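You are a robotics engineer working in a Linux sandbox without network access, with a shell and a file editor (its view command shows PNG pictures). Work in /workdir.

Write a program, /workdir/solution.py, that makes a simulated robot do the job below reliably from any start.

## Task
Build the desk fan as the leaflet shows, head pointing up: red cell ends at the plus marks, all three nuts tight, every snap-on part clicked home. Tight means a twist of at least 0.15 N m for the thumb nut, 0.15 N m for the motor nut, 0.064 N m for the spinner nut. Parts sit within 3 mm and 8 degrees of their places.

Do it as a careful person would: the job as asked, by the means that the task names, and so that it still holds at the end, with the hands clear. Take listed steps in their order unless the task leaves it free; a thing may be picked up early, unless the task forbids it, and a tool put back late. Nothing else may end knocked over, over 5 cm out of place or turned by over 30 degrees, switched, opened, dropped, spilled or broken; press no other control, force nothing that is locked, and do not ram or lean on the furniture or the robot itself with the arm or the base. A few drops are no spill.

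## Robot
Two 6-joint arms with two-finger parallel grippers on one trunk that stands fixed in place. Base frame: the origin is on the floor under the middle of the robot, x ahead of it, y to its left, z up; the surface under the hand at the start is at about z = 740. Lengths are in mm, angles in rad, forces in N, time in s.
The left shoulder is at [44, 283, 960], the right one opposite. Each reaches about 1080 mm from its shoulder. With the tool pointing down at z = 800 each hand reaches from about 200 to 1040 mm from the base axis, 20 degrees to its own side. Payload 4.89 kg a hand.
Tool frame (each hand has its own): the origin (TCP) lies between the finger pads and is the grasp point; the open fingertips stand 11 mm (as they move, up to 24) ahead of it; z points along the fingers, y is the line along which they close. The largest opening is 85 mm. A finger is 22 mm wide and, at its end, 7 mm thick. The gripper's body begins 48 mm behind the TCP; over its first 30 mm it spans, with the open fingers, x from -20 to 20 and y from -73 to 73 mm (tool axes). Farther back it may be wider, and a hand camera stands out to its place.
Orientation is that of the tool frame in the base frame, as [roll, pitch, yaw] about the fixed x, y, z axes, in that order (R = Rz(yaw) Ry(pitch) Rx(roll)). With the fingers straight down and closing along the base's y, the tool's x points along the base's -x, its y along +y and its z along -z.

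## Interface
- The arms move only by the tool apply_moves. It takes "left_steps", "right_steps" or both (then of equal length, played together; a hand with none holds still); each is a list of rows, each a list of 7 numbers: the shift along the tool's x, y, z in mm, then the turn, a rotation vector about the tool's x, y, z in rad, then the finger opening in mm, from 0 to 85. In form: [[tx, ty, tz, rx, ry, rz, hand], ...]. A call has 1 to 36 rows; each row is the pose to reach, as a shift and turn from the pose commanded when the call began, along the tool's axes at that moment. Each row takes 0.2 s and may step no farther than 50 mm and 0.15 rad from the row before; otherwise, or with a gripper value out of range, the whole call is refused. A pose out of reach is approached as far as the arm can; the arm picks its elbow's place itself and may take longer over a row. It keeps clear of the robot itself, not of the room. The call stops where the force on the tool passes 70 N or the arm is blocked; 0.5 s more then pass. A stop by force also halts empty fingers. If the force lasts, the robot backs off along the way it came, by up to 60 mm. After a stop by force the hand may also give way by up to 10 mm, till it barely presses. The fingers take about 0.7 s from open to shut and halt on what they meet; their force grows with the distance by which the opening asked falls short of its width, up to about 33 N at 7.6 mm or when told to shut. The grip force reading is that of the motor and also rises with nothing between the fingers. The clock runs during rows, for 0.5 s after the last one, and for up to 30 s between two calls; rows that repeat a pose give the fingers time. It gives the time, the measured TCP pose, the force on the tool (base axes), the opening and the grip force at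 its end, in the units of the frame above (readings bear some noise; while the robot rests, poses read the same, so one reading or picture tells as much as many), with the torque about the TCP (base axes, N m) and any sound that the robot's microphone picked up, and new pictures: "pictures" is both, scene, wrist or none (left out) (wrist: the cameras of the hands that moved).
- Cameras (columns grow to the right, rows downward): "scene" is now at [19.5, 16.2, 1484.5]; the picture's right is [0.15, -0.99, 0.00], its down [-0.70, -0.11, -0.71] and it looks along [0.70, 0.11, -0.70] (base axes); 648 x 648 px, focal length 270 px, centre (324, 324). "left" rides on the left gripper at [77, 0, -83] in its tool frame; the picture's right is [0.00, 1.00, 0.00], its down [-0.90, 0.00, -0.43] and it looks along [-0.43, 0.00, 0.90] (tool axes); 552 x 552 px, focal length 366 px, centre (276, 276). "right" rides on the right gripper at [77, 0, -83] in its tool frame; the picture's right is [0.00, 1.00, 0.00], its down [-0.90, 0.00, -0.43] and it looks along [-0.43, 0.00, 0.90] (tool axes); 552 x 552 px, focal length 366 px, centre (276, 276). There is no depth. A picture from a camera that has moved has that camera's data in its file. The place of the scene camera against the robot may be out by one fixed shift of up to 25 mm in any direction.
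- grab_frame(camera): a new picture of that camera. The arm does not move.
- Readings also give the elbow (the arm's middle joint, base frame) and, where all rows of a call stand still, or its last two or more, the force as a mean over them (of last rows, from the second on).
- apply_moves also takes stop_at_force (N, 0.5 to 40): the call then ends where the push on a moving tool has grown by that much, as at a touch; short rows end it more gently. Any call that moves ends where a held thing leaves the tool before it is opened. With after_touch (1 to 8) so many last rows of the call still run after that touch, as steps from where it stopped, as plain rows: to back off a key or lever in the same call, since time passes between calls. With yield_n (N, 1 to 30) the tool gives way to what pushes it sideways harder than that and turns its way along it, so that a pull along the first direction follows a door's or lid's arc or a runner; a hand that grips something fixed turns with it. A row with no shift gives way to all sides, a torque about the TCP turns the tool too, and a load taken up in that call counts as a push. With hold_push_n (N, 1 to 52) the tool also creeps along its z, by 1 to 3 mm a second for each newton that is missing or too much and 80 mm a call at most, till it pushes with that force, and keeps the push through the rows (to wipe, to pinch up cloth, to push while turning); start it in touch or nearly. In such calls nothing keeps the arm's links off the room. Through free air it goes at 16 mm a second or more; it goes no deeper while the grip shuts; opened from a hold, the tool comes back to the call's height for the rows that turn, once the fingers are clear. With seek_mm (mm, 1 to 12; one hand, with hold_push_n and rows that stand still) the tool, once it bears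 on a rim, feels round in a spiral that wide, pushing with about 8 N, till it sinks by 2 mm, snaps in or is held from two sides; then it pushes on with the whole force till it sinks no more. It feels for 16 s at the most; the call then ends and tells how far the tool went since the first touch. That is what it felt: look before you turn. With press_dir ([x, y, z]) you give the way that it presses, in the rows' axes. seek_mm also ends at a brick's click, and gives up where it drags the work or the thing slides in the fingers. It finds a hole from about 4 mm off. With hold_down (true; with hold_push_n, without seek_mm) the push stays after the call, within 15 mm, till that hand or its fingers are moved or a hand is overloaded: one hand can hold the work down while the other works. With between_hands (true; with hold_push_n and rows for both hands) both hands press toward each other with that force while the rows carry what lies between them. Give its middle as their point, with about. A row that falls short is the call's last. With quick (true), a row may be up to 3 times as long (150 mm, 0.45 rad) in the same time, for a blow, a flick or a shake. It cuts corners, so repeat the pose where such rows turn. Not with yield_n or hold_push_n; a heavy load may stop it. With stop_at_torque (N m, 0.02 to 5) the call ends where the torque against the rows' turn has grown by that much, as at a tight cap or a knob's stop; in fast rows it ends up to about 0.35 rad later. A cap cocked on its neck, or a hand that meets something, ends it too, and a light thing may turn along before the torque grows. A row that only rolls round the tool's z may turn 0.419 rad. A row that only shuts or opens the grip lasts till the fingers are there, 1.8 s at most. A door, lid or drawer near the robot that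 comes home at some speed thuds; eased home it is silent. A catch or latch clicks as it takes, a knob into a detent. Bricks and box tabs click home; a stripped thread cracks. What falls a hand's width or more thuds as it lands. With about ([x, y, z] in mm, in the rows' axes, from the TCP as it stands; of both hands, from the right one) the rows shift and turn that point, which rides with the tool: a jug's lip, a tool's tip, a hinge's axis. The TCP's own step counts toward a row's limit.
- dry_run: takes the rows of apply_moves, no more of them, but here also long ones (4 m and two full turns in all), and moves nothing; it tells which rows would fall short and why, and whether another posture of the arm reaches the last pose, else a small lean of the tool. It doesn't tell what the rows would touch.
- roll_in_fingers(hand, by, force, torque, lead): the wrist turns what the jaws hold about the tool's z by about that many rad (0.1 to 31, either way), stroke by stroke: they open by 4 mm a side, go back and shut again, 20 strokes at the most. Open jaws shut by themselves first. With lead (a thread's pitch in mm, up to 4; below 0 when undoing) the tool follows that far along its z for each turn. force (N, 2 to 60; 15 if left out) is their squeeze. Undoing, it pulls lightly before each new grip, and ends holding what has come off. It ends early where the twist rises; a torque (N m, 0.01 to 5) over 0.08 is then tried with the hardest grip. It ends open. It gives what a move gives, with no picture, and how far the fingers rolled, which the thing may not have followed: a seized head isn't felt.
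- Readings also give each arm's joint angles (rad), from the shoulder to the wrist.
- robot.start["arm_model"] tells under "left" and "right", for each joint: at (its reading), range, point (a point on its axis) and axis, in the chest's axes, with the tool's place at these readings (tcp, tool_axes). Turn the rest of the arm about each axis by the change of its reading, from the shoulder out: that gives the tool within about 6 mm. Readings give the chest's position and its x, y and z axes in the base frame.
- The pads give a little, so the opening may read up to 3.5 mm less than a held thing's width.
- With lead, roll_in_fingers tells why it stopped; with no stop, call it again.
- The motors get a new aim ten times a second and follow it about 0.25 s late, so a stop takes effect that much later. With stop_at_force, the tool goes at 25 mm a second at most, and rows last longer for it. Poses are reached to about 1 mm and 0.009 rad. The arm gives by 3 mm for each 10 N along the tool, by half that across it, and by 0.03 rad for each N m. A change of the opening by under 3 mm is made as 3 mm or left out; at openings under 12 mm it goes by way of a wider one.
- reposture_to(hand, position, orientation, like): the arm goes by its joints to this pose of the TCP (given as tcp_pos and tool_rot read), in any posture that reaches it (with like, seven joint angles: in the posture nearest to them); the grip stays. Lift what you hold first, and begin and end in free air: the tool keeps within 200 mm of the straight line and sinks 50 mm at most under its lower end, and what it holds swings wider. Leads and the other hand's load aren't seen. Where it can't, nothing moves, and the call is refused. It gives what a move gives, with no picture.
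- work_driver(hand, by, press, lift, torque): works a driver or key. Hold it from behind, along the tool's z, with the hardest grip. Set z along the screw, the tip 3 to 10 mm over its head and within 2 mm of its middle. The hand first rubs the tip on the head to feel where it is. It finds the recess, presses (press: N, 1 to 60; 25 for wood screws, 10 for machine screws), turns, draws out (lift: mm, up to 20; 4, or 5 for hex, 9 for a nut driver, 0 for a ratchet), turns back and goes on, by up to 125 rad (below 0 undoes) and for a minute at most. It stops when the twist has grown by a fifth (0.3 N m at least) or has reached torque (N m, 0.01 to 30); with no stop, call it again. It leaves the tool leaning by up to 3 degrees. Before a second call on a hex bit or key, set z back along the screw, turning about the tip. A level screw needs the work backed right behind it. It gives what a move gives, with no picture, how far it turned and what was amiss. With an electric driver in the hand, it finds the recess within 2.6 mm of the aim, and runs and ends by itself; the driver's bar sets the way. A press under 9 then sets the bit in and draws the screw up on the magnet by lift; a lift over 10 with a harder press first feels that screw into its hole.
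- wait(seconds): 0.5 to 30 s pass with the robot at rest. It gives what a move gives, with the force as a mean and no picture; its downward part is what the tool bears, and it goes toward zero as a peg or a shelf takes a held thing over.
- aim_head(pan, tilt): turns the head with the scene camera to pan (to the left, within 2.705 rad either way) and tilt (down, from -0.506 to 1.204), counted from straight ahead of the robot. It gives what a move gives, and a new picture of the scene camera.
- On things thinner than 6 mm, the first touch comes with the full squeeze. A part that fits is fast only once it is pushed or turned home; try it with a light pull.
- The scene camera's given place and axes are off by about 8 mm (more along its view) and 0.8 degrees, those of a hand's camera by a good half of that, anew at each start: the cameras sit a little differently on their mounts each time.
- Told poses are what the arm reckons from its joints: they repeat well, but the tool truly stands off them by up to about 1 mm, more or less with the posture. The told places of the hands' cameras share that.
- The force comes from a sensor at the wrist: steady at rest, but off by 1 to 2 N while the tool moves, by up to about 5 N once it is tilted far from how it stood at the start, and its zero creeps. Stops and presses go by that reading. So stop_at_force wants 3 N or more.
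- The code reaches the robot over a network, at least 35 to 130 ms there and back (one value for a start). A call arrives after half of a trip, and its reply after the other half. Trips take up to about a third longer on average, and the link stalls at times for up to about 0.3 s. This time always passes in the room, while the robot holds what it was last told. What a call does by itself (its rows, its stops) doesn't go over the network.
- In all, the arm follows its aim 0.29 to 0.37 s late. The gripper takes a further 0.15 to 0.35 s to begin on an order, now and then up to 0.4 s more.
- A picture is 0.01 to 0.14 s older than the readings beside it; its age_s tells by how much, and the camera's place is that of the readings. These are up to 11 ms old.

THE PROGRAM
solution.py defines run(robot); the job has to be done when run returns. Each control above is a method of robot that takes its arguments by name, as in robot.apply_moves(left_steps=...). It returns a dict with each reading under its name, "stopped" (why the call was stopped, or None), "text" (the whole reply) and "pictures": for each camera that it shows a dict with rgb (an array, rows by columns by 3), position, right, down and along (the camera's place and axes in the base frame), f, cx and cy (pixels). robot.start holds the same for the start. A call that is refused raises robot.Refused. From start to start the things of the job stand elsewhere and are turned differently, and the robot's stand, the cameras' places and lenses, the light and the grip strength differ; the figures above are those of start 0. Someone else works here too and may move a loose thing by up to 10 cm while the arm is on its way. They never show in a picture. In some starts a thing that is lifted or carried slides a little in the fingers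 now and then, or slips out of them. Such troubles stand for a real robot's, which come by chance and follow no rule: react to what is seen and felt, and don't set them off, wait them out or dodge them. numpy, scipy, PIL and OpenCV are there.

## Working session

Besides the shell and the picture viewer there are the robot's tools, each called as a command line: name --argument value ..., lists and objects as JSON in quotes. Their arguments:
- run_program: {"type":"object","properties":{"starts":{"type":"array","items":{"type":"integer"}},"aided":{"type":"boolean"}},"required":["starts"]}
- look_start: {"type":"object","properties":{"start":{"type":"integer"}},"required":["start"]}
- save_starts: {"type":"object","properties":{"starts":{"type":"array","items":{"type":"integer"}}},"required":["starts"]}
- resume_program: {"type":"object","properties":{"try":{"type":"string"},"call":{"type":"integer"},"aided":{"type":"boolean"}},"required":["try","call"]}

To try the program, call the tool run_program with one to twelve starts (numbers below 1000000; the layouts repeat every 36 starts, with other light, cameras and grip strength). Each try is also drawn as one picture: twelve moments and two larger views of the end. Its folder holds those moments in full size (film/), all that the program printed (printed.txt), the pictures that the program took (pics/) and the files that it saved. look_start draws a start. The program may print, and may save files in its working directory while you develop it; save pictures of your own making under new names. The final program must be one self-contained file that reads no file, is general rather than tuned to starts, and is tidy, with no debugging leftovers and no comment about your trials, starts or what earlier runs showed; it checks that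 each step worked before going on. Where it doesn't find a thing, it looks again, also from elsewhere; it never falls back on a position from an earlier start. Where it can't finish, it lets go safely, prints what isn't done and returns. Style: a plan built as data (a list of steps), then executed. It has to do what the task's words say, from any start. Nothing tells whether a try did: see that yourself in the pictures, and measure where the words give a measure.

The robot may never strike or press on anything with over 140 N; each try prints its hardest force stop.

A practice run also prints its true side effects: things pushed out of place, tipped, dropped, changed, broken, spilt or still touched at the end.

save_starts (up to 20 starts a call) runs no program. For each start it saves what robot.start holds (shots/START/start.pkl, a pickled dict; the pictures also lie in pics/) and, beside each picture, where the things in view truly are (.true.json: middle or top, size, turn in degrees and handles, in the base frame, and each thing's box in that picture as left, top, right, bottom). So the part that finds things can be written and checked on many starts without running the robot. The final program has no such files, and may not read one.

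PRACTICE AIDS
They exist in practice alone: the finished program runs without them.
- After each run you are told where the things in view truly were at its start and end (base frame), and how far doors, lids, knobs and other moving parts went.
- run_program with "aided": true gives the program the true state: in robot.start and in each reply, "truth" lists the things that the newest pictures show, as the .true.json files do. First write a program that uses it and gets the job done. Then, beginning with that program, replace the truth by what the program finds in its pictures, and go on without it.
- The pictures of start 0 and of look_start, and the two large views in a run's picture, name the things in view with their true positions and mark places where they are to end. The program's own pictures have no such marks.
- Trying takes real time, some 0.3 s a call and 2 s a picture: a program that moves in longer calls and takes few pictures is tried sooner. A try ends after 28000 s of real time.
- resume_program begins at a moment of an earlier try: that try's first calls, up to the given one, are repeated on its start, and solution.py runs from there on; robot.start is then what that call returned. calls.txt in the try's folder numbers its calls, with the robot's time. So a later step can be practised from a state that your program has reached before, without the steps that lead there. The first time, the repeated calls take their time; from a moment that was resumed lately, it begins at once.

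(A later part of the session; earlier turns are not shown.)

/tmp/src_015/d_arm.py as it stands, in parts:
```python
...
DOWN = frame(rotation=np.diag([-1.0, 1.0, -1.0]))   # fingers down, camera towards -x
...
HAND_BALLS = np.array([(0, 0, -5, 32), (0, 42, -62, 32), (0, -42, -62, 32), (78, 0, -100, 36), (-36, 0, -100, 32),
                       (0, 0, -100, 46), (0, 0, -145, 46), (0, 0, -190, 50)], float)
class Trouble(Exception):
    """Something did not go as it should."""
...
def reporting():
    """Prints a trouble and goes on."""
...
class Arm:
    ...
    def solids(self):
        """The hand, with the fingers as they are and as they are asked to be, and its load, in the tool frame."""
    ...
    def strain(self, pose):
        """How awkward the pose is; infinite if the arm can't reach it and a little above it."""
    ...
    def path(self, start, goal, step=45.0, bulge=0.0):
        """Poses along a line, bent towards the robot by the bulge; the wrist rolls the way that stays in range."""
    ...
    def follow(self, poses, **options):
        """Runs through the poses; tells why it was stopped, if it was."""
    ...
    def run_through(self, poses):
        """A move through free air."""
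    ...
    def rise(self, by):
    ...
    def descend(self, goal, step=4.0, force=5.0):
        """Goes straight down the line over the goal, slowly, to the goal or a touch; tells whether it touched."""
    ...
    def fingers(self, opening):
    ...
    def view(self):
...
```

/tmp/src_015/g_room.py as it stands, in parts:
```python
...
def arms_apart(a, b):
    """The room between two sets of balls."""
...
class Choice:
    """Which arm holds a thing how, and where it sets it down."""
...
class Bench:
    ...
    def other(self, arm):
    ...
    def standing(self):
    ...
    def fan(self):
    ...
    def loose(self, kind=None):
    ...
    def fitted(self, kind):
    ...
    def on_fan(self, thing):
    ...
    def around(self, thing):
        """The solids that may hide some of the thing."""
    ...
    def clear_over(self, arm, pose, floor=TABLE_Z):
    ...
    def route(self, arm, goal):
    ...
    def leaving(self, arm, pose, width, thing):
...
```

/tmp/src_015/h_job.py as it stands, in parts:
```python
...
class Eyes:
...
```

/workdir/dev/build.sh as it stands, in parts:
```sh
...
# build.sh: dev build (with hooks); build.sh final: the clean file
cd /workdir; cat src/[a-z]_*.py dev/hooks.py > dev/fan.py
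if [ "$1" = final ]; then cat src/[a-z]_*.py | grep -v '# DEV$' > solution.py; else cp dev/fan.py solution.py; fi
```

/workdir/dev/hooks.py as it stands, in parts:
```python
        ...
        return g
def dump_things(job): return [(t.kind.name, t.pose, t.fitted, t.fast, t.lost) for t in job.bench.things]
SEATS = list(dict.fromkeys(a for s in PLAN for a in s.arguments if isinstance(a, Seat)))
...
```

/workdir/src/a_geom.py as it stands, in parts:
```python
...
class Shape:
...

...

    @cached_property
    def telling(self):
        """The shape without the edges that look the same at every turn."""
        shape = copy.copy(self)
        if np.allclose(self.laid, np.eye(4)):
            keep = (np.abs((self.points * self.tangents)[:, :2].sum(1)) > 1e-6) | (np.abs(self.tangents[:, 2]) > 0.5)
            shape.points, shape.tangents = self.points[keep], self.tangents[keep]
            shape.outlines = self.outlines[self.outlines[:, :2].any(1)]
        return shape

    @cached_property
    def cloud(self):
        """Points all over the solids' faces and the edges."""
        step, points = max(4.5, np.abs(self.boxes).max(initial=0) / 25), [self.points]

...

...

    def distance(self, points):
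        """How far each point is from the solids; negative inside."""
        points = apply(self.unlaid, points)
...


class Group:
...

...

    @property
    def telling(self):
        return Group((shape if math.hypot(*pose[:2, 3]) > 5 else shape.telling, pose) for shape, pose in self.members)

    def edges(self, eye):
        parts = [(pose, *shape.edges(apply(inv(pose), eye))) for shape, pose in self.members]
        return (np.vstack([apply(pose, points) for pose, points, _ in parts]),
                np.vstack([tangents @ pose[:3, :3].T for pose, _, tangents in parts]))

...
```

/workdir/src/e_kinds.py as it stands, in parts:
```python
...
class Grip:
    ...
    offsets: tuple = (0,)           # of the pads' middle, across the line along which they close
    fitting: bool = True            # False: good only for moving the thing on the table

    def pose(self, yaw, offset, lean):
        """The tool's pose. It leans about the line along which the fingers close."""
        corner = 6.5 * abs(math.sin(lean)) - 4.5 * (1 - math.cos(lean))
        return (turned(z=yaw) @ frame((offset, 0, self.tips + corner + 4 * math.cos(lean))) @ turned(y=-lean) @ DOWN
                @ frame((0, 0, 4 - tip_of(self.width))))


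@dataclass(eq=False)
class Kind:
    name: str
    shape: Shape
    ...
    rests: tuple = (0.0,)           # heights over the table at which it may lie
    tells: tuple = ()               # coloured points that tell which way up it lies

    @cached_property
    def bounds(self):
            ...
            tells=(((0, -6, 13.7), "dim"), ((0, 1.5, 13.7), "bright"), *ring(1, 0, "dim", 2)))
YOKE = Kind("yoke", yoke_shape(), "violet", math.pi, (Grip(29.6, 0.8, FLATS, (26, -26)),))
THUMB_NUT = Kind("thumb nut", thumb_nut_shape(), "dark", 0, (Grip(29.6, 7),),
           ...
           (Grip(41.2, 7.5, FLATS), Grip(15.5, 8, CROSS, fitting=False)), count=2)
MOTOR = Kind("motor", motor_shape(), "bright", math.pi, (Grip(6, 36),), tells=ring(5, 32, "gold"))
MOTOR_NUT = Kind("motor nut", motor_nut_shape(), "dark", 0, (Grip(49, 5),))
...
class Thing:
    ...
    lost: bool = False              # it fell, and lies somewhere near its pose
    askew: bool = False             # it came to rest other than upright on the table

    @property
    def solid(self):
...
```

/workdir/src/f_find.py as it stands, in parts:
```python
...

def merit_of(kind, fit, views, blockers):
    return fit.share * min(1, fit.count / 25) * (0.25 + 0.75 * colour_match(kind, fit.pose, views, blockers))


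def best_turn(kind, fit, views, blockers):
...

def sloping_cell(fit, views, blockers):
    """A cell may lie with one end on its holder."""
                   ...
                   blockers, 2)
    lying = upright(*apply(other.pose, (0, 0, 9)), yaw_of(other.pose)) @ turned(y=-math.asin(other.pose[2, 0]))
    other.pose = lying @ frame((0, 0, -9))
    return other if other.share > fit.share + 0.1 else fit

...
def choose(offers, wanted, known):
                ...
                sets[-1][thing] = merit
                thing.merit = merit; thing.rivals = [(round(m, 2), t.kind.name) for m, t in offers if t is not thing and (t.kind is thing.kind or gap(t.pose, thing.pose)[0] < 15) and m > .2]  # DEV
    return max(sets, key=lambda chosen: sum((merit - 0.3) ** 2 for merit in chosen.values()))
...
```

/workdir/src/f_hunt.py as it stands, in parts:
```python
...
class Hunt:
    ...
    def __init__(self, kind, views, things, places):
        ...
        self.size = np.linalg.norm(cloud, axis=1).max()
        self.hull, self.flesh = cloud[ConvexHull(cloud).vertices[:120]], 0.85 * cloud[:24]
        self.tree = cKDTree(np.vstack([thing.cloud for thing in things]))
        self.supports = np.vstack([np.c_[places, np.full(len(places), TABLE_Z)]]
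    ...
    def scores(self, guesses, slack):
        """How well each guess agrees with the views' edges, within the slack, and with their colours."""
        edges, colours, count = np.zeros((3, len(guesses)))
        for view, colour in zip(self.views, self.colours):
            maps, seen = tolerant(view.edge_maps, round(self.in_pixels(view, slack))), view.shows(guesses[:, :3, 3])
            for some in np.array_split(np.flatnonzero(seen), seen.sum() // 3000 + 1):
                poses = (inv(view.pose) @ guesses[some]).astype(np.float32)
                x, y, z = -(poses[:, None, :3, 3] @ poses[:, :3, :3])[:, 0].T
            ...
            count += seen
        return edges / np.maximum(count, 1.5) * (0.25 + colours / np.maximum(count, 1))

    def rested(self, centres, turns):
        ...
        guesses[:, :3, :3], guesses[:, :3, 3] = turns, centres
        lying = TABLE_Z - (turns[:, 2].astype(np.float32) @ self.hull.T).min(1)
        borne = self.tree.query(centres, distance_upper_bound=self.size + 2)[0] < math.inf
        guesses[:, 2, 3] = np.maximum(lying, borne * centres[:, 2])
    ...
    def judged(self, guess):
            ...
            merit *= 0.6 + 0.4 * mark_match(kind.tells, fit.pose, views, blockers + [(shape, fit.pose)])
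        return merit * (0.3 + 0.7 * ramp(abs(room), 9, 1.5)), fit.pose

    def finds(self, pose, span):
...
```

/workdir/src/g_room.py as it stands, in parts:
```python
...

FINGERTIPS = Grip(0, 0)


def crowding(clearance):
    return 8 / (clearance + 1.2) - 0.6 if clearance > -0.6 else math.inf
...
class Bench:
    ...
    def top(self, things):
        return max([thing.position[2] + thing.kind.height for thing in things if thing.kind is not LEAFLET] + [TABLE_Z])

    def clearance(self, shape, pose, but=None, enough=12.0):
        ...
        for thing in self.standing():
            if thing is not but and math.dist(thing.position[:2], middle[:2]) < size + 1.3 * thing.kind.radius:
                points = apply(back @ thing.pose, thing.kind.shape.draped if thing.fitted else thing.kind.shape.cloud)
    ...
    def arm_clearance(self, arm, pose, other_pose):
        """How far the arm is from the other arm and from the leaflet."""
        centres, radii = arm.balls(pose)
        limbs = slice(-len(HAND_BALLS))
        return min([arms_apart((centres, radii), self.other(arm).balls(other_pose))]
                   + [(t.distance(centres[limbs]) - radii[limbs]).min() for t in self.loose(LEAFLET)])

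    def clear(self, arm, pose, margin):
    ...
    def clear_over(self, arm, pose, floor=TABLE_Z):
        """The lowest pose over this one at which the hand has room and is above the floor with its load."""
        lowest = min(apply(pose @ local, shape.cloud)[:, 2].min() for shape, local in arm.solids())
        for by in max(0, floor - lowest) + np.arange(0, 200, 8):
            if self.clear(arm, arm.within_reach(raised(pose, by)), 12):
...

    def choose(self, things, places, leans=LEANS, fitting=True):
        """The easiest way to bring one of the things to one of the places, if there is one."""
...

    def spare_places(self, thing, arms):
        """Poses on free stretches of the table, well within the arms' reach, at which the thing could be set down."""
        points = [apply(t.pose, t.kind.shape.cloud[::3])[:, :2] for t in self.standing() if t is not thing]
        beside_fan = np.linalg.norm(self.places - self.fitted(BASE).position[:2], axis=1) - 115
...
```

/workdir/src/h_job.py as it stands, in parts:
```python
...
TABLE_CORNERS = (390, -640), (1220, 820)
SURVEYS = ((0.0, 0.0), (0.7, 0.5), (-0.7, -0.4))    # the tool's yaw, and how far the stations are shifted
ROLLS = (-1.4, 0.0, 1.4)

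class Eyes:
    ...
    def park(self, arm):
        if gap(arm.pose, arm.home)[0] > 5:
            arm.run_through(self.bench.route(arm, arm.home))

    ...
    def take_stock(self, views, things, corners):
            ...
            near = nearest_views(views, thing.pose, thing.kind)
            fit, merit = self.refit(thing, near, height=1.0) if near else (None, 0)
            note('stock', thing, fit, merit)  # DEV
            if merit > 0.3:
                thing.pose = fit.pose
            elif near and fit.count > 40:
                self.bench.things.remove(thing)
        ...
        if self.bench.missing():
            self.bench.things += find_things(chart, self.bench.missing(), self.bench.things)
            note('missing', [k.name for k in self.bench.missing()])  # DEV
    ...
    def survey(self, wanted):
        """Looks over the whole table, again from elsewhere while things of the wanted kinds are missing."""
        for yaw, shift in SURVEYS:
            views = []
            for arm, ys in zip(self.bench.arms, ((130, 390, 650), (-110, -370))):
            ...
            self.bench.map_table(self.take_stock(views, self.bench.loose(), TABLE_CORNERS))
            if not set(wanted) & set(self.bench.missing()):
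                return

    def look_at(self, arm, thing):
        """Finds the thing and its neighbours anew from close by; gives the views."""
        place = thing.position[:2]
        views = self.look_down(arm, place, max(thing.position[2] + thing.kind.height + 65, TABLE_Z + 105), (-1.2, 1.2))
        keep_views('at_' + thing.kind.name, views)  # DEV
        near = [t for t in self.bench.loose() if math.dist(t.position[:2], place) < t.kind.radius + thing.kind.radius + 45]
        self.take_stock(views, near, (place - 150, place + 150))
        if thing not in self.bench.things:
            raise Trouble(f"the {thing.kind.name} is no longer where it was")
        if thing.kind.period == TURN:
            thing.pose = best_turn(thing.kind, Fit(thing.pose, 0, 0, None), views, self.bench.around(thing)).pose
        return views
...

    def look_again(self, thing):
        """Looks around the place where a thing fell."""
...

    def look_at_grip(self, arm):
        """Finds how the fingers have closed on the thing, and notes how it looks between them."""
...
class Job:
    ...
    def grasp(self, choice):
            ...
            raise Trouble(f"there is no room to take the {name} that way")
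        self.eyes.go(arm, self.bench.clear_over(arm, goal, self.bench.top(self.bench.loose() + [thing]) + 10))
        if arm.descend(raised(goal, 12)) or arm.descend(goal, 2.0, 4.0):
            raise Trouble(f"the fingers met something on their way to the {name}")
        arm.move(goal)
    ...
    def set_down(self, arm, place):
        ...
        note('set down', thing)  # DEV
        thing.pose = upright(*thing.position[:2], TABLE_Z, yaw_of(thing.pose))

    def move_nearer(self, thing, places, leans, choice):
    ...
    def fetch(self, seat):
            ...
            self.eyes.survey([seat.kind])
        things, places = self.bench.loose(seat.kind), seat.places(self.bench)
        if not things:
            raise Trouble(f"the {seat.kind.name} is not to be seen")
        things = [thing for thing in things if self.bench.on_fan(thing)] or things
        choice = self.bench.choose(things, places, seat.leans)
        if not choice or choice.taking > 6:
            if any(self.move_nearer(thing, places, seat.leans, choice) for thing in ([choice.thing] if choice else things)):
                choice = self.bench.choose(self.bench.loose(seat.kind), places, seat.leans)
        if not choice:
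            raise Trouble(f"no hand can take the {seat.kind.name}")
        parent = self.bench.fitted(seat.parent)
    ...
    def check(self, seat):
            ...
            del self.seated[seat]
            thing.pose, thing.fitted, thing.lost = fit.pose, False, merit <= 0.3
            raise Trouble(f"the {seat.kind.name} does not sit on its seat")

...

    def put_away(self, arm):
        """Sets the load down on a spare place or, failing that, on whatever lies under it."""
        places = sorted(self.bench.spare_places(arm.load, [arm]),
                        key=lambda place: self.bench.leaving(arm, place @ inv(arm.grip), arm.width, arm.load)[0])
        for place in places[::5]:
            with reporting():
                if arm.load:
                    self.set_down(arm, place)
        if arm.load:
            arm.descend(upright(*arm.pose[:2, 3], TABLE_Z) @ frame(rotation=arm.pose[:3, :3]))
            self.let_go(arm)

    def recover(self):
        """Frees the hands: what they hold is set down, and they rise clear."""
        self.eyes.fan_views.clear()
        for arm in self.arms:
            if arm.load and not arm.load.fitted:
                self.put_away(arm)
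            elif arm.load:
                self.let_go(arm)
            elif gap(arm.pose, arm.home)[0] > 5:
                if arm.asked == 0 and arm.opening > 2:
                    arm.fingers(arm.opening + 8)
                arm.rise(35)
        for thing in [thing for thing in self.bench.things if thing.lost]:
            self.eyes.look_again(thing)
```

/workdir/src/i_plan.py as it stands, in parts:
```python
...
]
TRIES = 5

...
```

```bash
cd /workdir && cat > dev/stock.py <<'EOF'
import re,glob,sys,numpy as np
from collections import defaultdict
S=defaultdict(list)
for f in sum((glob.glob(f'/workdir/runs/{r}_start*/log.txt') for r in sys.argv[1:]),[]):
    cur=None
    for l in open(f):
        m=re.search(r'\] take \w+ ([a-z ]+)\(([-0-9.]+),([-0-9.]+)',l)
        if m: cur=(m[1],m[2],m[3])
        m=re.search(r'\] stock ([a-z ]+)\(([-0-9.]+),([-0-9.]+).* ([0-9.]+)$',l.strip())
        if m and cur==(m[1],m[2],m[3]): S[m[1]].append(float(m[4])); cur=None
for k,v in S.items(): print(f'{k:13}',len(v),np.sort(v)[:9],np.median(v))
EOF
python3 dev/stock.py 014 015; grep -n -B12 -A6 "held thing left" runs/015_start4/log.txt | cut -c1-220 | head -60
```

```text
ballast       26 [0.   0.58 0.59 0.67 0.69 0.7  0.72 0.73 0.74] 0.77
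cell          53 [0.51 0.51 0.51 0.55 0.55 0.56 0.56 0.56 0.56] 0.63
speed board   27 [0.   0.7  0.72 0.73 0.75 0.75 0.75 0.77 0.77] 0.8
deck          27 [0.02 0.67 0.71 0.72 0.73 0.73 0.74 0.74 0.74] 0.76
speed knob    30 [0.   0.09 0.11 0.13 0.16 0.67 0.68 0.7  0.7 ] 0.77
motor nut     26 [0.   0.84 0.86 0.86 0.86 0.87 0.87 0.87 0.88] 0.895
yoke          17 [0.77 0.79 0.8  0.81 0.81 0.82 0.83 0.83 0.84] 0.84
thumb nut     21 [0.67 0.68 0.7  0.7  0.71 0.71 0.72 0.72 0.72] 0.74
motor guard   21 [0.59 0.6  0.61 0.65 0.66 0.66 0.66 0.67 0.68] 0.68
pivot cap     58 [0.   0.   0.   0.   0.29 0.36 0.37 0.55 0.61] 0.89
motor         23 [0.68 0.72 0.72 0.74 0.74 0.76 0.77 0.77 0.77] 0.78
rotor         18 [0.72 0.76 0.77 0.78 0.78 0.79 0.79 0.8  0.8 ] 0.8
spinner nut   19 [0.68 0.75 0.75 0.78 0.8  0.8  0.81 0.81 0.81] 0.83
domed guard   18 [0.74 0.76 0.77 0.77 0.79 0.79 0.79 0.79 0.81] 0.81
push pin      36 [0.8  0.81 0.82 0.84 0.87 0.88 0.88 0.88 0.89] 0.92
hub plug      18 [0.7  0.72 0.79 0.79 0.8  0.8  0.81 0.82 0.83] 0.835
109-  [366] grip pivot cap [ 0.33 -0.   -0.31] r[ 0.  -0.1 -0.1] s0.64/42 TRUE[-0.6 -0.3 -0.4] t1/0 y0
110-DROP 375 pivot cap (697.1,61.5,832.5 y157.4 t0.2) 4/11 ([732.0, 37.0, 748.0], -30.0, 0) 16
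111-  [381] take left push pin(660.1,558.2,739.0 y-0.0 t0.0) cost 2.3 taking 0.9 lean 0 w 13
112-  [385] stock push pin(660.1,558.2,739.0 y-0.0 t0.0) [-0.09  0.22  0.55] r[ 0. -0. -0.] s0.89/99 0.88
113-  [390] gripped 12.80 off [-0.18 -0.    0.64] open 0.95 F[-0.1 -0.6 -0.1] T[ 0.04 -0.05  0.03]
114-  [391] grip push pin [0.77 0.23 0.46] r[ 0.1 -0.1 -0. ] s0.60/23 TRUE[ 0.4 -0.6 -0.9] t1/0 y-39
115-  [393] ! heard: thud
116-DROP 400 push pin (605.8,216.4,832.3 y-36.0 t0.1) 9/15 ([618.0, 254.0, 746.0], 153.0, 90) 16
117-  [406] take left deck(546.5,299.5,739.6 y-88.5 t0.1) cost 2.2 taking 0.9 lean 0 w 43.8
118-  [410] stock deck(546.5,299.5,739.6 y-88.5 t0.1) [ 0.42 -0.22  0.13] r[-0.   0.  -0.2] s0.80/418 0.73
119-  [415] gripped 0.00 off [-0.25  0.    0.37] open 0.95 F[-0.2 -1.   2.6] T[-0.04 -0.07  0.01]
120->> drop deck: the fingers did not close on the deck.
121:  [416] ! stopped in row 3 (left hand): the held thing left the tool; the commanded pose is now the measured one
122:>> Trouble: the left arm was stopped: stopped in row 3 (left hand): the held thing left the tool; the commanded pose is now the measured one.
123-  [416] take left rotor(808.6,570.6,740.0 y33.2 t0.0) cost 2.2 taking 0.9 lean 0 w 28
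124-  [420] stock rotor(808.6,570.6,740.0 y33.2 t0.0) [ 0.03 -0.36  0.88] r[-0.   0.  -0.1] s0.88/334 0.72
125-  [420] stock yoke(757.3,433.6,740.5 y-0.7 t0.1) [-1.33  0.18 -0.28] r[-0.1  0.  -0.2] s0.72/65 0.72
126-  [425] gripped 26.70 off [-0.32 -0.    0.33] open 0.95 F[-0.5 -0.8  0.3] T[ 0.06 -0.12  0.05]
127-  [426] grip rotor [-0.37  0.26 -0.05] r[-0.1  0.  -0.2] s0.93/120 TRUE[ 3.2 -0.5 -0. ] t0/0 y-17
128-DROP 435 rotor (710.5,370.9,848.1 y18.0 t0.0) 7/17 ([741.0, 405.0, 757.0], 62.0, 6) 16
```

```bash
cd /workdir && grep -h -B4 -A14 "did not close" runs/014_start16/log.txt | cut -c1-200 | head -50; grep -c "did not close" runs/01[2-5]_start*/log.txt | grep -v ":0"; sed -n 1,5p runs/015_start4/calls.txt; grep -n "^41[2-6]\b" runs/015_start4/calls.txt | cut -c1-200
```

```text
  [204] stock deck(573.0,167.0,740.1 y-83.1 t0.2) [-0.74 -0.89 -0.11] r[-0.   0.   0.3] s0.84/415 0.79
  [204] stock cell holder(528.2,320.6,739.1 y-91.7 t0.1) [-1.25 -0.1  -0.4 ] r[0.1 0.  0.4] s0.83/182 0.78
  [204] stock yoke(687.0,196.8,739.4 y89.6 t0.1) [-1.22 -1.15  1.69] r[ 0.1 -0.   0.1] s0.86/156 0.86
  [209] gripped 0.00 off [ 0.19  0.   -0.37] open 0.95 F[-0.9  0.4  2.9] T[ 0.   -0.01  0.02]
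>> deck: the fingers did not close on the deck.
  [210] ! stopped in row 3 (right hand): the held thing left the tool; the commanded pose is now the measured one
>> Trouble: the right arm was stopped: stopped in row 3 (right hand): the held thing left the tool; the commanded pose is now the measured one.
== deck @210 t=436 cpu=44 mem=278 03:50
  [216] fan base(641.6,-10.8,740.2 y-87.9 t0.0) [-0.1  -0.03 -0.14] r[-0.  0. -0.] s0.73/2332 spun [-0.09 -0.02 -0.21] r[-0.  0. -0.] s0.73/2332 [1.44 1.45]
  [216] steady base [-0.05  0.04 -0.06] r[-0. -0.  0.] s0.72/1209
  [216] take right deck(572.3,166.1,740.0 y-82.8 t0.1) cost 2.3 taking 0.9 lean 0 w 43.8
  [220] stock deck(572.3,166.1,740.0 y-82.8 t0.1) [ 0.32 -0.35  0.12] r[-0.  0.  1.] s0.05/415 0.02
  [220] stock cell holder(527.0,320.5,738.7 y-91.3 t0.1) [-0.03  0.23 -0.11] r[ 0.1  0.  -0.1] s0.81/172 0.79
  [220] stock yoke(685.8,195.6,741.1 y89.7 t0.2) [ 0.2   0.26 -0.42] r[ 0.1 -0.1  0. ] s0.87/154 0.87
  [220] missing []
>> deck: the deck is no longer where it was.
== deck @221 t=460 cpu=46 mem=278 03:51
  [227] fan base(641.4,-10.7,740.0 y-87.9 t0.0) [ 0.06 -0.04  0.05] r[ 0.  0. -0.] s0.74/2328 spun [ 0.06 -0.05  0.08] r[ 0.  0. -0.] s0.74/2328 [1.48 1.48]
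  [227] steady base [0.01 0.03 0.05] r[-0.  0. -0.] s0.74/1210
runs/013_start0/log.txt:1
runs/013_start1/log.txt:1
runs/013_start2/log.txt:1
runs/013_start4/log.txt:1
runs/013_start8/log.txt:1
runs/014_start1/log.txt:2
runs/014_start12/log.txt:1
runs/014_start13/log.txt:1
runs/014_start15/log.txt:1
runs/014_start16/log.txt:1
runs/014_start18/log.txt:1
runs/015_start4/log.txt:1
runs/015_start5/log.txt:1
runs/015_start7/log.txt:1
1 0.2 s grab_frame
2 1.0 s grab_frame
3 4.6 s apply_moves
4 7.0 s apply_moves
5 7.1 s grab_frame
412:412 898.6 s apply_moves
413:413 900.7 s apply_moves
414:414 901.9 s apply_moves
415:415 903.9 s apply_moves
416:416 905.0 s apply_moves
```

```bash
cd /workdir && grep -H -B3 -A5 "did not close" runs/014_start{1,12,13,15,18}/log.txt runs/015_start{5,7}/log.txt | grep "did not close\|gripped\|!\|no longer" | sed 's/runs.//; s/.log.txt//' | cut -c1-150; grep -A8 "\[221\] \|deck @221" runs/014_start16/log.txt | cut -c1-170 | head -14; cd dev; cat > d6.py <<'EOF'
from dd import *
V,T=kept('014',16,204); W,_=kept('014',16,220); d=[t for t in T if t.kind is DECK][0]
print([t for t in kept.extra[0] if 'deck' in t['name']])
row([crop(v,[(DECK.shape,d.pose,'red')],d.position,200,2).resize((400,400)) for v in (V[0],W[0],W[1])],'a.png')
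EOF
python3 d6.py
```

```text
014_start1-  [531] gripped 42.80 off [ 0.2   0.   -0.47] open 3.35 F[ 0.8 -1.9  2.6] T[0.29 0.06 0.01]
014_start1:>> pivot caps pushed home: the fingers did not close on the pivot cap.
014_start1-  [559] gripped 42.80 off [-0.17 -0.   -0.19] open 7.07 F[-0.4 -8.1  3.3] T[0.37 0.24 0.16]
014_start1:>> pivot caps pushed home: the fingers did not close on the pivot cap.
014_start12-  [454] gripped 0.00 off [-0.03  0.   -0.2 ] open 1.41 F[-0.5 -0.4  0.2] T[ 0.12 -0.08  0.03]
014_start12:>> second pivot cap: the fingers did not close on the pivot cap.
014_start13-  [70] gripped 0.00 off [ 0.15 -0.   -0.1 ] open 0.95 F[ 0.3 -0.1  0.6] T[-0.01  0.05  0.02]
014_start13:>> ballast: the fingers did not close on the ballast.
014_start15-  [197] gripped 0.00 off [-0.2   0.    0.42] open 1.56 F[-0.2 -0.7 -0.3] T[ 0.11 -0.04 -0.01]
014_start15:>> speed knob: the fingers did not close on the speed knob.
014_start18-  [308] gripped 0.00 off [-0.28  0.    0.19] open 0.99 F[ 0.3 -0.6  1.6] T[ 0.03  0.12 -0.01]
014_start18:>> far parts fetched: the fingers did not close on the motor nut.
014_start18->> far parts fetched: the motor nut is no longer where it was.
015_start5-  [142] gripped 0.00 off [ 0.28  0.   -0.46] open 1.66 F[-0.6  0.4  0.6] T[ 0.01 -0.11  0.02]
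015_start5:>> speed board: the fingers did not close on the speed board.
015_start7-  [591] gripped 0.00 off [ 0.34 -0.    0.3 ] open 0.97 F[-1.1 -0.7 -0.3] T[ 0.1  -0.12  0.07]
015_start7:>> drop push pin: the fingers did not close on the push pin.
015_start7-  [602] gripped 35.60 off [-0.04 -0.    0.65] open 0.95 F[0.  0.3 0. ] T[-0.03  0.03 -0.01]
== deck @221 t=460 cpu=46 mem=278 03:51
  [227] fan base(641.4,-10.7,740.0 y-87.9 t0.0) [ 0.06 -0.04  0.05] r[ 0.  0. -0.] s0.74/2328 spun [ 0.06 -0.05  0.08] r[ 0.  0. -0.] s0.74/2328 [1.48 1.48]
  [227] steady base [0.01 0.03 0.05] r[-0.  0. -0.] s0.74/1210
  [227] take right deck(515.9,111.5,739.7 y-84.5 t0.1) cost 2.3 taking 0.9 lean 0 w 43.8
  [231] stock yoke(686.0,195.9,740.7 y89.8 t0.2) [ 0.63  0.01 -0.48] r[-0.  -0.  -0.2] s0.82/22 0.72
  [231] stock deck(515.9,111.5,739.7 y-84.5 t0.1) [ 0.16 -0.29 -0.09] r[-0.  -0.  -0.1] s0.85/415 0.81
  [236] gripped 42.40 off [-0.18  0.   -0.41] open 0.95 F[-0.1 -0.3  0. ] T[0.06 0.02 0.01]
  [237] grip deck [ 0.1   0.1  -0.39] r[-0.1  0.2  0.1] s0.67/154 TRUE[-0.1 -0.2 -1.9] t0/0 y-0
  [241] load deck [-0.29  0.21  0.15] r[0.  0.  0.1] s0.90/148 | wide [-0.31  0.2   0.15] r[ 0.  -0.1  0.1] s0.90/148 TRUE[-0.3  0.3 -1.9] t1/0 y-0
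[{'name': 'base deck', 'centre': [516.0, 111.0, 750.0], 'size': [138.0, 138.0, 20.0], 'yaw': -85.0, 'tilt': 0, 'foot_top_z': [740.0, 761.0]}]
```

```bash
cd /workdir && cat > dev/sub.py <<'EOF'
def sub(p, *pairs):
    p='/workdir/'+p; s=open(p).read()
    for a,b in zip(pairs[::2],pairs[1::2]):
        assert s.count(a)==1,(p,a,s.count(a)); s=s.replace(a,b)
    open(p,'w').write(s)
EOF
cd dev && python3 - <<'EOF'
from sub import sub
sub('src/a_geom.py',
'''    @cached_property
    def looks(self):''','''    @cached_property
    def hull(self):
        return self.cloud[ConvexHull(self.cloud).vertices]

    def lowest(self, pose):
        return (self.hull @ pose[2, :3]).min() + pose[2, 3]

    def resting(self, attitude):
        """The pose in which the shape, turned so, lies at height 0 with its middle over the origin."""
        turn = frame(rotation=attitude[:3, :3])
        return shifted(turn, (*-apply(turn, self.middle)[:2], -self.lowest(turn)))

    @cached_property
    def looks(self):''')
sub('src/e_kinds.py',
'''    fitting: bool = True            # False: good only for moving the thing on the table

    def pose(self, yaw, offset, lean):
        """The tool's pose. It leans about the line along which the fingers close."""
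        corner = 6.5 * abs(math.sin(lean)) - 4.5 * (1 - math.cos(lean))
        return (turned(z=yaw) @ frame((offset, 0, self.tips + corner + 4 * math.cos(lean))) @ turned(y=-lean) @ DOWN
                @ frame((0, 0, 4 - tip_of(self.width))))
''','''    fitting: bool = True            # False: good only for moving the thing on the table
    aside: float = 0.0              # of the fingers' middle, along that line

    def pinch(self, yaw, offset, lean, side=0.0, depth=4.0):
        """The tool's pose. It leans about the line along which the fingers close, so far from their tips."""
        return (turned(z=yaw) @ frame((offset, self.aside, self.tips + 4)) @ turned(y=-lean) @ DOWN
                @ frame((side, 0, depth - tip_of(self.width))))

    def pose(self, yaw, offset, lean):
        """The pinch in which the lowest corners of the pads are at the height of the fingertips."""
        return raised(self.pinch(yaw, offset, lean), 6.5 * abs(math.sin(lean)) - 8.5 * (1 - math.cos(lean)))
''',
'''    tells: tuple = ()               # coloured points that tell which way up it lies
''','''    tells: tuple = ()               # coloured points that tell which way up it lies
    rescues: tuple = ()             # more grips, for when it has fallen
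''',
'''(Grip(29.6, 0.8, FLATS, (26, -26)),))''','''(Grip(29.6, 0.8, FLATS, (26, -26)),),
            rescues=tuple(Grip(16, 36, CROSS, aside=side * 86) for side in SIDES))''',
'''tells=ring(5, 32, "gold"))''','''tells=ring(5, 32, "gold"),
             rescues=(Grip(24, 14, FLATS), Grip(32, 14, CROSS)))''',
'''    def distance(self, points):
''','''    @property
    def stands(self):
        """Whether it is upright on the table, as far as the eye can tell."""
        return abs(self.pose[2, 3] - TABLE_Z) + self.kind.radius * tilt_of(self.pose) < 3.5

    def distance(self, points):
''')
sub('src/f_find.py',
'''def merit_of(kind, fit, views, blockers):
    return fit.share * min(1, fit.count / 25) * (0.25 + 0.75 * colour_match(kind, fit.pose, views, blockers))
''','''def merit_of(kind, fit, views, blockers):
    match = colour_match(kind, fit.pose, views, blockers) if tilt_of(fit.pose) < 0.6 else 0.8
    return fit.share * min(1, fit.count / 25) * (0.25 + 0.75 * match)
''',
'''    lying = upright(*apply(other.pose, (0, 0, 9)), yaw_of(other.pose)) @ turned(y=-math.asin(other.pose[2, 0]))
    other.pose = lying @ frame((0, 0, -9))
''','''    other.pose = belly_down(other.pose)
''',
'''def sloping_cell(''','''def belly_down(pose):
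    """A cell's pose, rolled about its length till its z is as steep as can be."""
    return pose @ frame((0, 0, 9)) @ turned(x=math.atan2(-pose[2, 1], pose[2, 2])) @ frame((0, 0, -9))


def sloping_cell(''')
sub('src/f_hunt.py',
'''        self.hull, self.flesh = cloud[ConvexHull(cloud).vertices[:120]], 0.85 * cloud[:24]
''','''        self.hull, self.flesh = DICE.permutation(kind.shape.hull - kind.shape.middle)[:120], 0.85 * cloud[:24]
''',
'''        lying = TABLE_Z - (turns[:, 2].astype(np.float32) @ self.hull.T).min(1)
''','''        lying = TABLE_Z - np.matmul(turns[:, 2], self.hull.T, dtype=np.float32).min(1)
''',
'''            maps, seen = tolerant(view.edge_maps, round(self.in_pixels(view, slack))), view.shows(guesses[:, :3, 3])
            for some in np.array_split(np.flatnonzero(seen), seen.sum() // 3000 + 1):
''','''            seen = view.shows(guesses[:, :3, 3])
            if not seen.any():
                continue
            maps = tolerant(view.edge_maps, round(self.in_pixels(view, slack)))
            for some in np.array_split(np.flatnonzero(seen), seen.sum() // 3000 + 1):
''',
'''        return edges / np.maximum(count, 1.5) * (0.25 + colours / np.maximum(count, 1))
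''','''        likelihood = 1 + 0.3 * (self.size > 50) * guesses[:, 2, 2]
        return likelihood * edges / np.maximum(count, 1.5) * (0.25 + colours / np.maximum(count, 1))
''',
'''        """How well each guess agrees with the views' edges, within the slack, and with their colours."""''',
'''        """How well each guess agrees with the views' edges and colours; large things seldom turn over."""''',
'''        return merit * (0.3 + 0.7 * ramp(abs(room), 9, 1.5)), fit.pose
''','''        return merit * (0.3 + 0.7 * ramp(abs(room), 9, 1.5)), belly_down(fit.pose) if kind is CELL else fit.pose
''')
sub('src/g_room.py',
'''FINGERTIPS = Grip(0, 0)
''','''FINGERTIPS = Grip(0, 0)
SLANT = 1.1     # how far the tool may lean to right a thing
ATTITUDES = ((0, 0), (0.25, 3), (-0.25, 3), (math.pi / 2, 14), (-math.pi / 2, 14), (math.pi, 28))   # tilts, their costs
''',
'''        return max([thing.position[2] + thing.kind.height for thing in things if thing.kind is not LEAFLET] + [TABLE_Z])''',
'''        return max([thing.top for thing in things if thing.kind is not LEAFLET] + [TABLE_Z])''',
'''if thing is not but and math.dist(thing.position[:2], middle[:2]) < size + 1.3 * thing.kind.radius:''',
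'''if thing is not but and math.dist(thing.position[:2], middle[:2]) < size + thing.reach:''',
'''        """How far the arm is from the other arm and from the leaflet."""
        centres, radii = arm.balls(pose)
        limbs = slice(-len(HAND_BALLS))
        return min([arms_apart((centres, radii), self.other(arm).balls(other_pose))]
                   + [(t.distance(centres[limbs]) - radii[limbs]).min() for t in self.loose(LEAFLET)])
''','''        """How far the arm is from the other arm, and its limbs from the table and the things."""
        balls = arm.balls(pose)
        centres, radii = (part[:-len(HAND_BALLS)] for part in balls)
        low = (centres[:, 2] - radii).min()
        tall = [thing for thing in self.standing() if thing.top > low - 15 or thing.kind is LEAFLET]
        return min([arms_apart(balls, self.other(arm).balls(other_pose)), low - TABLE_Z]
                   + [(thing.distance(centres) - radii).min() for thing in tall])
''',
'''        lowest = min(apply(pose @ local, shape.cloud)[:, 2].min() for shape, local in arm.solids())
''','''        lowest = min(shape.lowest(pose @ local) for shape, local in arm.solids())
''')
s=open('/workdir/src/g_room.py').read()
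a=s.index('    def choose(self'); b=s.index('    def spare_places')
s=s[:a]+'''    def easiest(self, ways):
        """The best choice among these ways, each with its own cost, an arm, a thing, a width, a hold and places."""
        best, limit, known = None, math.inf, {}
        bounds = [own + arm.strain(thing.pose @ hold) for own, arm, thing, _, hold, _ in ways]
        for k in np.argsort(bounds, kind="stable"):
            own, arm, thing, width, hold, places = ways[k]
            if bounds[k] + 2.3 >= limit:
                break
            taking = own + self.taking(arm, thing.pose @ hold, width, thing)[0]
            if taking + 1.3 < limit and self.holds_clear(thing.kind, width, hold):
                for place in places:
                    key = arm, thing, width, (np.round(place @ hold, 2) + 0.0).tobytes()
                    if key not in known:
                        known[key] = self.leaving(arm, place @ hold, width, thing)[0]
                    if taking + known[key] < limit:
                        limit = taking + known[key]
                        best = Choice(limit, taking, arm, thing, width, hold, place)
        return best

    def choose(self, things, places, leans=LEANS, fitting=True):
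        """The easiest way to bring one of the things to one of the places, if there is one."""
        return self.easiest([(5 * abs(lean) + 0.1 * (abs(offset) - min(map(abs, grip.offsets))),
                              arm, thing, grip.width, grip.pose(yaw, offset, lean), places)
                             for arm, thing in product(self.arms, things)
                             for grip in thing.kind.grips if grip.fitting or not fitting
                             for yaw, offset, lean in product(grip.yaws, grip.offsets, leans)])

    def righting(self, thing):
        """The easiest way to set a thing that lies askew upright on a spare place or, failing that, on its side."""
        kind, ways, spare = thing.kind, [], {arm: self.spare_places(thing, [arm]) for arm in self.arms}
        level = math.atan2(thing.pose[2, 1], thing.pose[2, 0])

        def slant(pose, width):
            clear = all(shape.lowest(pose) > TABLE_Z + room for shape, room in zip(hand_shapes(round(width)), (0.7, 4)))
            return tilt_of(pose @ DOWN) if clear else math.inf

        for grip in kind.grips + kind.rescues:
            for yaw, lean in product(np.add(grip.yaws, level * (grip.yaws is ANY_YAW)), np.arange(40) * TURN / 40):
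                tool = thing.pose @ grip.pinch(yaw, 0, lean)
                if tilt_of(tool @ DOWN) > SLANT or abs(tool[2, 1]) > 0.55:
                    continue
                rests = [(kind.shape.resting(turned(z=yaw) @ turned(y=tilt) @ turned(z=-yaw)), cost)
                         for tilt, cost in ATTITUDES if abs(tilt) < 1 or kind.radius < 40]
                for offset, side, (depth, own) in product(grip.offsets, (0, 6, -6), ((8, 0), (4, 0.5), (2, 3))):
                    hold = grip.pinch(yaw, offset, lean, side, depth)
                    first = slant(thing.pose @ hold, grip.width)
                    own += 3 * first ** 2 + 8 * abs(tool[2, 1]) + 0.1 * abs(side) + 0.1 * abs(offset)
                    for rest, cost in rests * (first < SLANT):
                        then = slant(raised(rest @ hold, TABLE_Z), grip.width)
                        if then < SLANT:
                            ways += [(own + cost + 3 * then ** 2, arm, thing, grip.width, hold, spare[arm] @ rest)
                                     for arm in self.arms if spare[arm]]
                            break
        return self.easiest(ways)

    @staticmethod
    def holds_clear(kind, width, hold):
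        """Whether only the pads' faces meet the thing in this hold."""
        points = apply(inv(hold), kind.shape.cloud)
        return all(shape.distance(points).min() > room for spread in (0, 15)
                   for shape, room in zip(hand_shapes(round(width + spread)), (-0.7, 0.8)))

'''+s[b:]
s=s.replace("points = [apply(t.pose, t.kind.shape.cloud[::3])[:, :2] for t","points = [t.cloud[::3, :2] for t")
open('/workdir/src/g_room.py','w').write(s)
sub('src/e_kinds.py','''    @property
    def stands(self):''','''    @property
    def reach(self):
        """How far it may stretch sideways from its position."""
        return 1.3 * self.kind.radius + self.askew * self.kind.height

    @property
    def stands(self):''')

sub('src/h_job.py',
'''SURVEYS = ((0.0, 0.0), (0.7, 0.5), (-0.7, -0.4))    # the tool's yaw, and how far the stations are shifted
''','''SURVEYS = ((0.0, 0.0, 0.5), (0.7, 0.5, 0.35), (-0.7, -0.4, 0.25))   # the tool's yaw, its shift, the merit that will do
''',
'''            fit, merit = self.refit(thing, near, height=1.0) if near else (None, 0)
''','''            leeway = (2.0, 0.03) if thing.askew else (1.0, 0.003)
            fit, thing.merit = self.refit(thing, near, 3, *leeway) if near else (None, 0)
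''',
"note('stock', thing, fit, merit)","note('stock', thing, fit, thing.merit)",
'''            if merit > 0.3:
                thing.pose = fit.pose
''','''            if thing.merit > 0.3:
                thing.pose = fit.pose
''',
"find_things(chart, self.bench.missing(), self.bench.things)","find_things(chart, self.bench.missing(), self.bench.standing())",
'''        for yaw, shift in SURVEYS:
''','''        for yaw, shift, bar in SURVEYS:
''',
'''            if not set(wanted) & set(self.bench.missing()):
''','''            for kind in self.bench.missing():
                if kind in wanted and kind.grips and self.bench.fan():
                    self.bench.things.append(Thing(kind, upright(0, 0, TABLE_Z), lost=True))
                    self.track_down(self.bench.things[-1], views, math.inf, bar)
            if not set(wanted) & set(self.bench.missing()):
''',
'''        place = thing.position[:2]
        views = self.look_down(arm, place, max(thing.position[2] + thing.kind.height + 65, TABLE_Z + 105), (-1.2, 1.2))
''','''        place = thing.centre[:2]
        views = self.look_down(arm, place, max(thing.top + 65, TABLE_Z + 105), (-1.2, 1.2))
''',
'''        near = [t for t in self.bench.loose() if math.dist(t.position[:2], place) < t.kind.radius + thing.kind.radius + 45]
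''','''        near = [t for t in self.bench.loose() if math.dist(t.centre[:2], place) < t.kind.radius + thing.kind.radius + 45]
''',
'''        if thing.kind.period == TURN:
''','''        if thing.merit < 0.45 and not thing.askew:
            self.make_out(thing, views)
            thing.lost = thing.merit < 0.3
            if thing.lost or thing.askew:
                raise Trouble(f"the {thing.kind.name} does not look as it should")
        if thing.kind.period == TURN and not thing.askew:
''')
s=open('/workdir/src/h_job.py').read()
a=s.index('    def look_again(self'); b=s.index('    def look_at_grip')
s=s[:a]+'''    def hunt(self, thing, views, span):
        others = [other for other in self.bench.standing() if other is not thing]
        return Hunt(thing.kind, views, others, self.bench.places).finds(thing.pose, span)

    def make_out(self, thing, views):
        """Finds which way up the thing lies, near its pose, in these close views."""
        thing.merit, thing.pose = self.hunt(thing, views, 14 + 0.3 * thing.kind.radius)[0]
        thing.askew = not thing.stands
        note('made out', thing, thing.merit, thing.askew, truly_seated(thing, thing.pose))  # DEV
        if thing.stands:
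            thing.pose = settle(thing.kind, thing.pose, views, self.bench.around(thing), 3)[0].pose

    def look_over(self, place, height):
        """Views of a place by the nearer arm, rather by one that is out already."""
        arm = min(self.bench.arms, key=lambda arm: math.dist(arm.shoulder[:2], place) - 150 * arm.out)
        return self.look_down(arm, place, height)

    def look_closely(self, thing):
        views = self.look_over(thing.centre[:2], max(thing.top + 75, TABLE_Z + 105))
        keep_views('close_' + thing.kind.name, views)  # DEV
        self.make_out(thing, views)

    def track_down(self, thing, views, span, bar):
        """Looks closely at the likeliest places of a lost thing; it counts as missing if none is good enough."""
        finds, sightings = self.hunt(thing, views, span), []
        note('finds', *(f'{m:.2f}' + P(p) for m, p in finds[:4]))  # DEV
        self.bench.things.remove(thing)
        for merit, pose in finds:
            guess = Thing(thing.kind, pose, askew=True)
            if (merit > max(0.2, 0.7 * finds[0][0]) and len(sightings) < 3
                    and all(math.dist(guess.centre, seen.centre) > 14 + 0.3 * thing.kind.radius for seen in sightings)):
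                self.bench.things.append(guess)
                self.look_closely(guess)
                self.bench.things.remove(guess)
                sightings.append(guess)
        self.bench.things += sorted((seen for seen in sightings if seen.merit > bar), key=lambda seen: seen.merit)[-1:]

    def look_again(self, thing):
        """Looks around the place where a thing fell, and all over the table if it is not there."""
        place, missing = thing.centre[:2], self.bench.missing().count(thing.kind)
        views = self.look_over(place, max(TABLE_Z + 210, self.bench.top(self.bench.fan()) + 90))
        keep_views('lost_' + thing.kind.name, views)  # DEV
        self.take_stock(views, [t for t in self.bench.loose() if math.dist(t.centre[:2], place) < 200],
                        (place - 220, place + 220))
        self.track_down(thing, views, 220, 0.38)
        if self.bench.missing().count(thing.kind) > missing:
            self.survey([thing.kind])

'''+s[b:]
a=s.index('    def put_away(self')
s=s[:a]+'''    def put_away(self, arm):
        """Sets the load down on a spare place or, failing that, on whatever lies under it."""
        thing = arm.load
        rest = thing.kind.shape.resting(thing.pose) if thing.askew else np.eye(4)
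        places = sorted((place @ rest for place in self.bench.spare_places(thing, [arm])),
                        key=lambda place: self.bench.leaving(arm, place @ inv(arm.grip), arm.width, thing)[0])
        for place in places[::5]:
            with reporting():
                if arm.load:
                    self.set_down(arm, place)
        if arm.load:
            arm.descend(frame((*arm.pose[:2, 3], TABLE_Z), arm.pose[:3, :3]))
            self.let_go(arm)
            thing.lost = True

    def free_hands(self):
        """What the hands hold is set down, and they rise clear."""
        self.eyes.fan_views.clear()
        for arm in self.arms:
            if arm.load and not arm.load.fitted:
                self.put_away(arm)
            elif arm.load:
                self.let_go(arm)
            elif arm.out:
                if arm.asked == 0 and arm.opening > 2:
                    arm.fingers(arm.opening + 8)
                arm.rise(35)

    def stand_up(self, thing):
        """Sets a thing that lies askew upright on the table, or a stage nearer to that."""
        choice = self.bench.righting(thing)
        if not choice:
            thing.lost = True
            raise Trouble(f"no hand can pick up the {thing.kind.name}")
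        if math.dist(thing.centre[:2], self.bench.fitted(BASE).position[:2]) < 170 + thing.kind.radius:
            self.eyes.look_at_fan(choice.arm)
            self.eyes.fan_views.clear()
        self.take(choice)
        self.set_down(choice.arm, choice.place)
        self.eyes.look_closely(thing)
        thing.lost = thing.merit < 0.38

    def recover(self):
        """Frees the hands, finds what fell and stands it up again."""
        for _ in range(9):
            with reporting():
                self.free_hands()
                astray = sorted((t for t in self.bench.things if t.lost or t.askew), key=lambda t: (not t.lost, -t.top))
                if not astray:
                    return
                (self.eyes.look_again if astray[0].lost else self.stand_up)(astray[0])
        self.free_hands()
'''
s=s.replace('''        if gap(arm.pose, arm.home)[0] > 5:
            arm.run_through(self.bench.route(arm, arm.home))''','''        if arm.out:
            arm.run_through(self.bench.route(arm, arm.home))''')
open('/workdir/src/h_job.py','w').write(s)
sub('src/d_arm.py','''    @property
    def opening(self):''','''    @property
    def out(self):
        return gap(self.pose, self.home)[0] > 5

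    @property
    def opening(self):''')
sub('src/e_kinds.py','''    askew: bool = False             # it came to rest other than upright on the table
''','''    askew: bool = False             # it came to rest other than upright on the table
    merit: float = 0.0              # how well it matched the pictures when it was last seen
''')
sub('src/f_find.py',"                thing.merit = merit; thing.rivals","                thing.rivals")
sub('src/h_job.py',
'''        self.eyes.go(arm, self.bench.clear_over(arm, goal, self.bench.top(self.bench.loose() + [thing]) + 10))
        if arm.descend(raised(goal, 12)) or arm.descend(goal, 2.0, 4.0):
''','''        near = shifted(goal, (12 + 40 * abs(goal[2, 1])) * unit(UP - goal[2, 1] * goal[:3, 1]))
        self.eyes.go(arm, self.bench.clear_over(arm, near, self.bench.top(self.bench.loose() + [thing]) + 10))
        if arm.descend(near) or arm.follow(arm.path(arm.pose, goal, 2.0), stop_at_force=4.0):
''',
'''        thing.pose = upright(*thing.position[:2], TABLE_Z, yaw_of(thing.pose))
''','''        if not thing.askew:
            thing.pose = upright(*thing.position[:2], TABLE_Z, yaw_of(thing.pose))
''',
'''        things, places = self.bench.loose(seat.kind), seat.places(self.bench)
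        if not things:
            raise Trouble(f"the {seat.kind.name} is not to be seen")
''','''        things, places = [thing for thing in self.bench.loose(seat.kind) if not thing.askew], seat.places(self.bench)
        if not things:
            raise Trouble(f"no {seat.kind.name} is seen standing ready")
''',
'''                choice = self.bench.choose(self.bench.loose(seat.kind), places, seat.leans)
        if not choice:
''','''                choice = self.bench.choose(things, places, seat.leans)
        if not choice:
            things[0].askew = True
''',
'''            thing.pose, thing.fitted, thing.lost = fit.pose, False, merit <= 0.3
''','''            thing.pose, thing.fitted, thing.lost, thing.askew = fit.pose, False, merit <= 0.3, tilt_of(off) > 0.1
''',
'''        things = [thing for thing in things if self.bench.on_fan(thing)] or things
''','''        things = [thing for thing in things if self.bench.on_fan(thing)] or things
''')
sub('src/i_plan.py','TRIES = 5','TRIES = 7')
sub('dev/hooks.py',"t.fitted, t.fast, t.lost) for t","t.fitted, t.fast, t.lost, t.askew) for t")
EOF
cd ..; dev/build.sh; cat dev/fake.py
```

```text
# kinematic dry run with ideal perception
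import sys,time,os; sys.path.insert(0,'/workdir/dev')
import dv, fan
from fan import *
os.makedirs('/tmp/fk',exist_ok=True); os.chdir('/tmp/fk')
K={k.name:k for k in KINDS}
class R:
    class Refused(Exception): pass
    def __init__(s):
        s.T={'left':upright(509,234,998)@DOWN,'right':upright(568,-180,990)@DOWN}; s.w={'left':85,'right':85}; s.t=0; s.tz=0; s.strokes=0; s.start=s.rep(); s.pics=0
    def rep(s,stopped=None,text=''):
        d=dict(stopped=stopped,text=text,t=s.t)
        for h in HANDS: d.update({h+'_tcp_pos':s.T[h][:3,3],h+'_tool_rot':Rotation.from_matrix(s.T[h][:3,:3]).as_euler('xyz'),h+'_gripper_width':s.w[h],h+'_force':[0,0,0],h+'_ft_torque':[0,0,s.tz]})
        return d
    def wait(s,seconds): s.t+=seconds; return s.rep()
    def grab_frame(s,camera):
        s.pics+=1; T=s.T[camera]@frame((77,0,-83),np.array([[0,1,0],[-.9,0,-.43],[-.43,0,.9]]).T)
        return dict(s.rep(),pictures={camera:dict(rgb=np.zeros((552,552,3),np.uint8),f=366,cx=276,cy=276,position=T[:3,3],right=T[:3,0],down=T[:3,1],along=T[:3,2])})
    def apply_moves(s,left_steps=None,right_steps=None,**o):
        st=None; text=''
        for h,rows in (('left',left_steps),('right',right_steps)):
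            if rows is None: continue
            assert 1<=len(rows)<=36,len(rows); last=np.eye(4)
            for r in rows:
                T=frame(r[:3],rot(r[3:6])); d,a=gap(last,T); only=d<1e-6 and abs(r[3])+abs(r[4])<1e-9
                assert d<=50 and a<=(.419 if only else .15),(d,a); last=T
                p=JOB.arms[h=='right'].posture(s.T[h]@T)
                if p.stretch>STRETCH+6 or abs(p.roll)>3.03: print('   !!! posture',p.stretch,p.roll)
            s.T[h]=s.T[h]@last; s.t+=.2*len(rows)+.5
            if rows[-1][6]>0: s.w[h]=rows[-1][6]; s.tz=0
            elif s.w[h]>0 and not JOB.arms[h=='right'].load: s.w[h]=WIDTH[0] if s.w[h]<80 else 0
            if o.get('stop_at_torque'):
                s.strokes+=1
                if s.strokes%5==0: st='torque'
            elif len(rows)==4 and abs(rows[0][5])>.02 and o: s.tz+=.03
            if o.get('hold_push_n')==20: text='heard: snap'
        return s.rep(st,text)
WIDTH=[0]
def ideal(shape,pose,*a,**k): return Fit(pose,.9,100,np.zeros(6))
fan.refine=ideal; fan.search=lambda shape,poses,views,leeway,blockers=(),tries=3,expected=None: ideal(shape,poses[len(poses)//2] if expected is None else expected)
fan.edge_scores=lambda s,p,*a:np.ones(len(p)); fan.merit_of=lambda *a:.9; fan.best_turn=lambda kind,fit,*a: fit; fan.camera_from_pads=lambda v:(np.eye(4),.9); fan.camera_from_turns=lambda v,s,p:(np.eye(4),ideal(s,p[0])); fan.keep_views=lambda *a:None; fan.traced=lambda s,p,v,b:s
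fan.find_things=lambda chart,wanted,known:[Thing(K[k],T) for k,T in pickle.load(open(f'/workdir/dev/found{N}.pkl','rb'))] if not known else []
_m=Bench.map_table; Bench.map_table=lambda s,c:_m(s,Chart(dv.survey(N),*TABLE_CORNERS))
_t=Job.grasp
def take(s,c): WIDTH[0]=c.width; _t(s,c)
Job.grasp=take
_i=Job.__init__
def init(s,r):
    global JOB; JOB=s; _i(s,r)
Job.__init__=init
_n=fan.note; fan.note=lambda *x: _n(*x) if x[0] in ('set down','presser') or (x[0]=='take' and (V or float(x[3].split()[3])>5)) else None
V=len(sys.argv)==2
if not V: fan.checkpoint=lambda *a:None
for N in map(int,sys.argv[1:]):
    t0=time.process_time(); DEVS['n']=0; r=R(); print('#### start',N); run(r); print(f't {r.t:.0f} calls {DEVS["n"]} pics {r.pics} cpu {time.process_time()-t0:.0f}')
```

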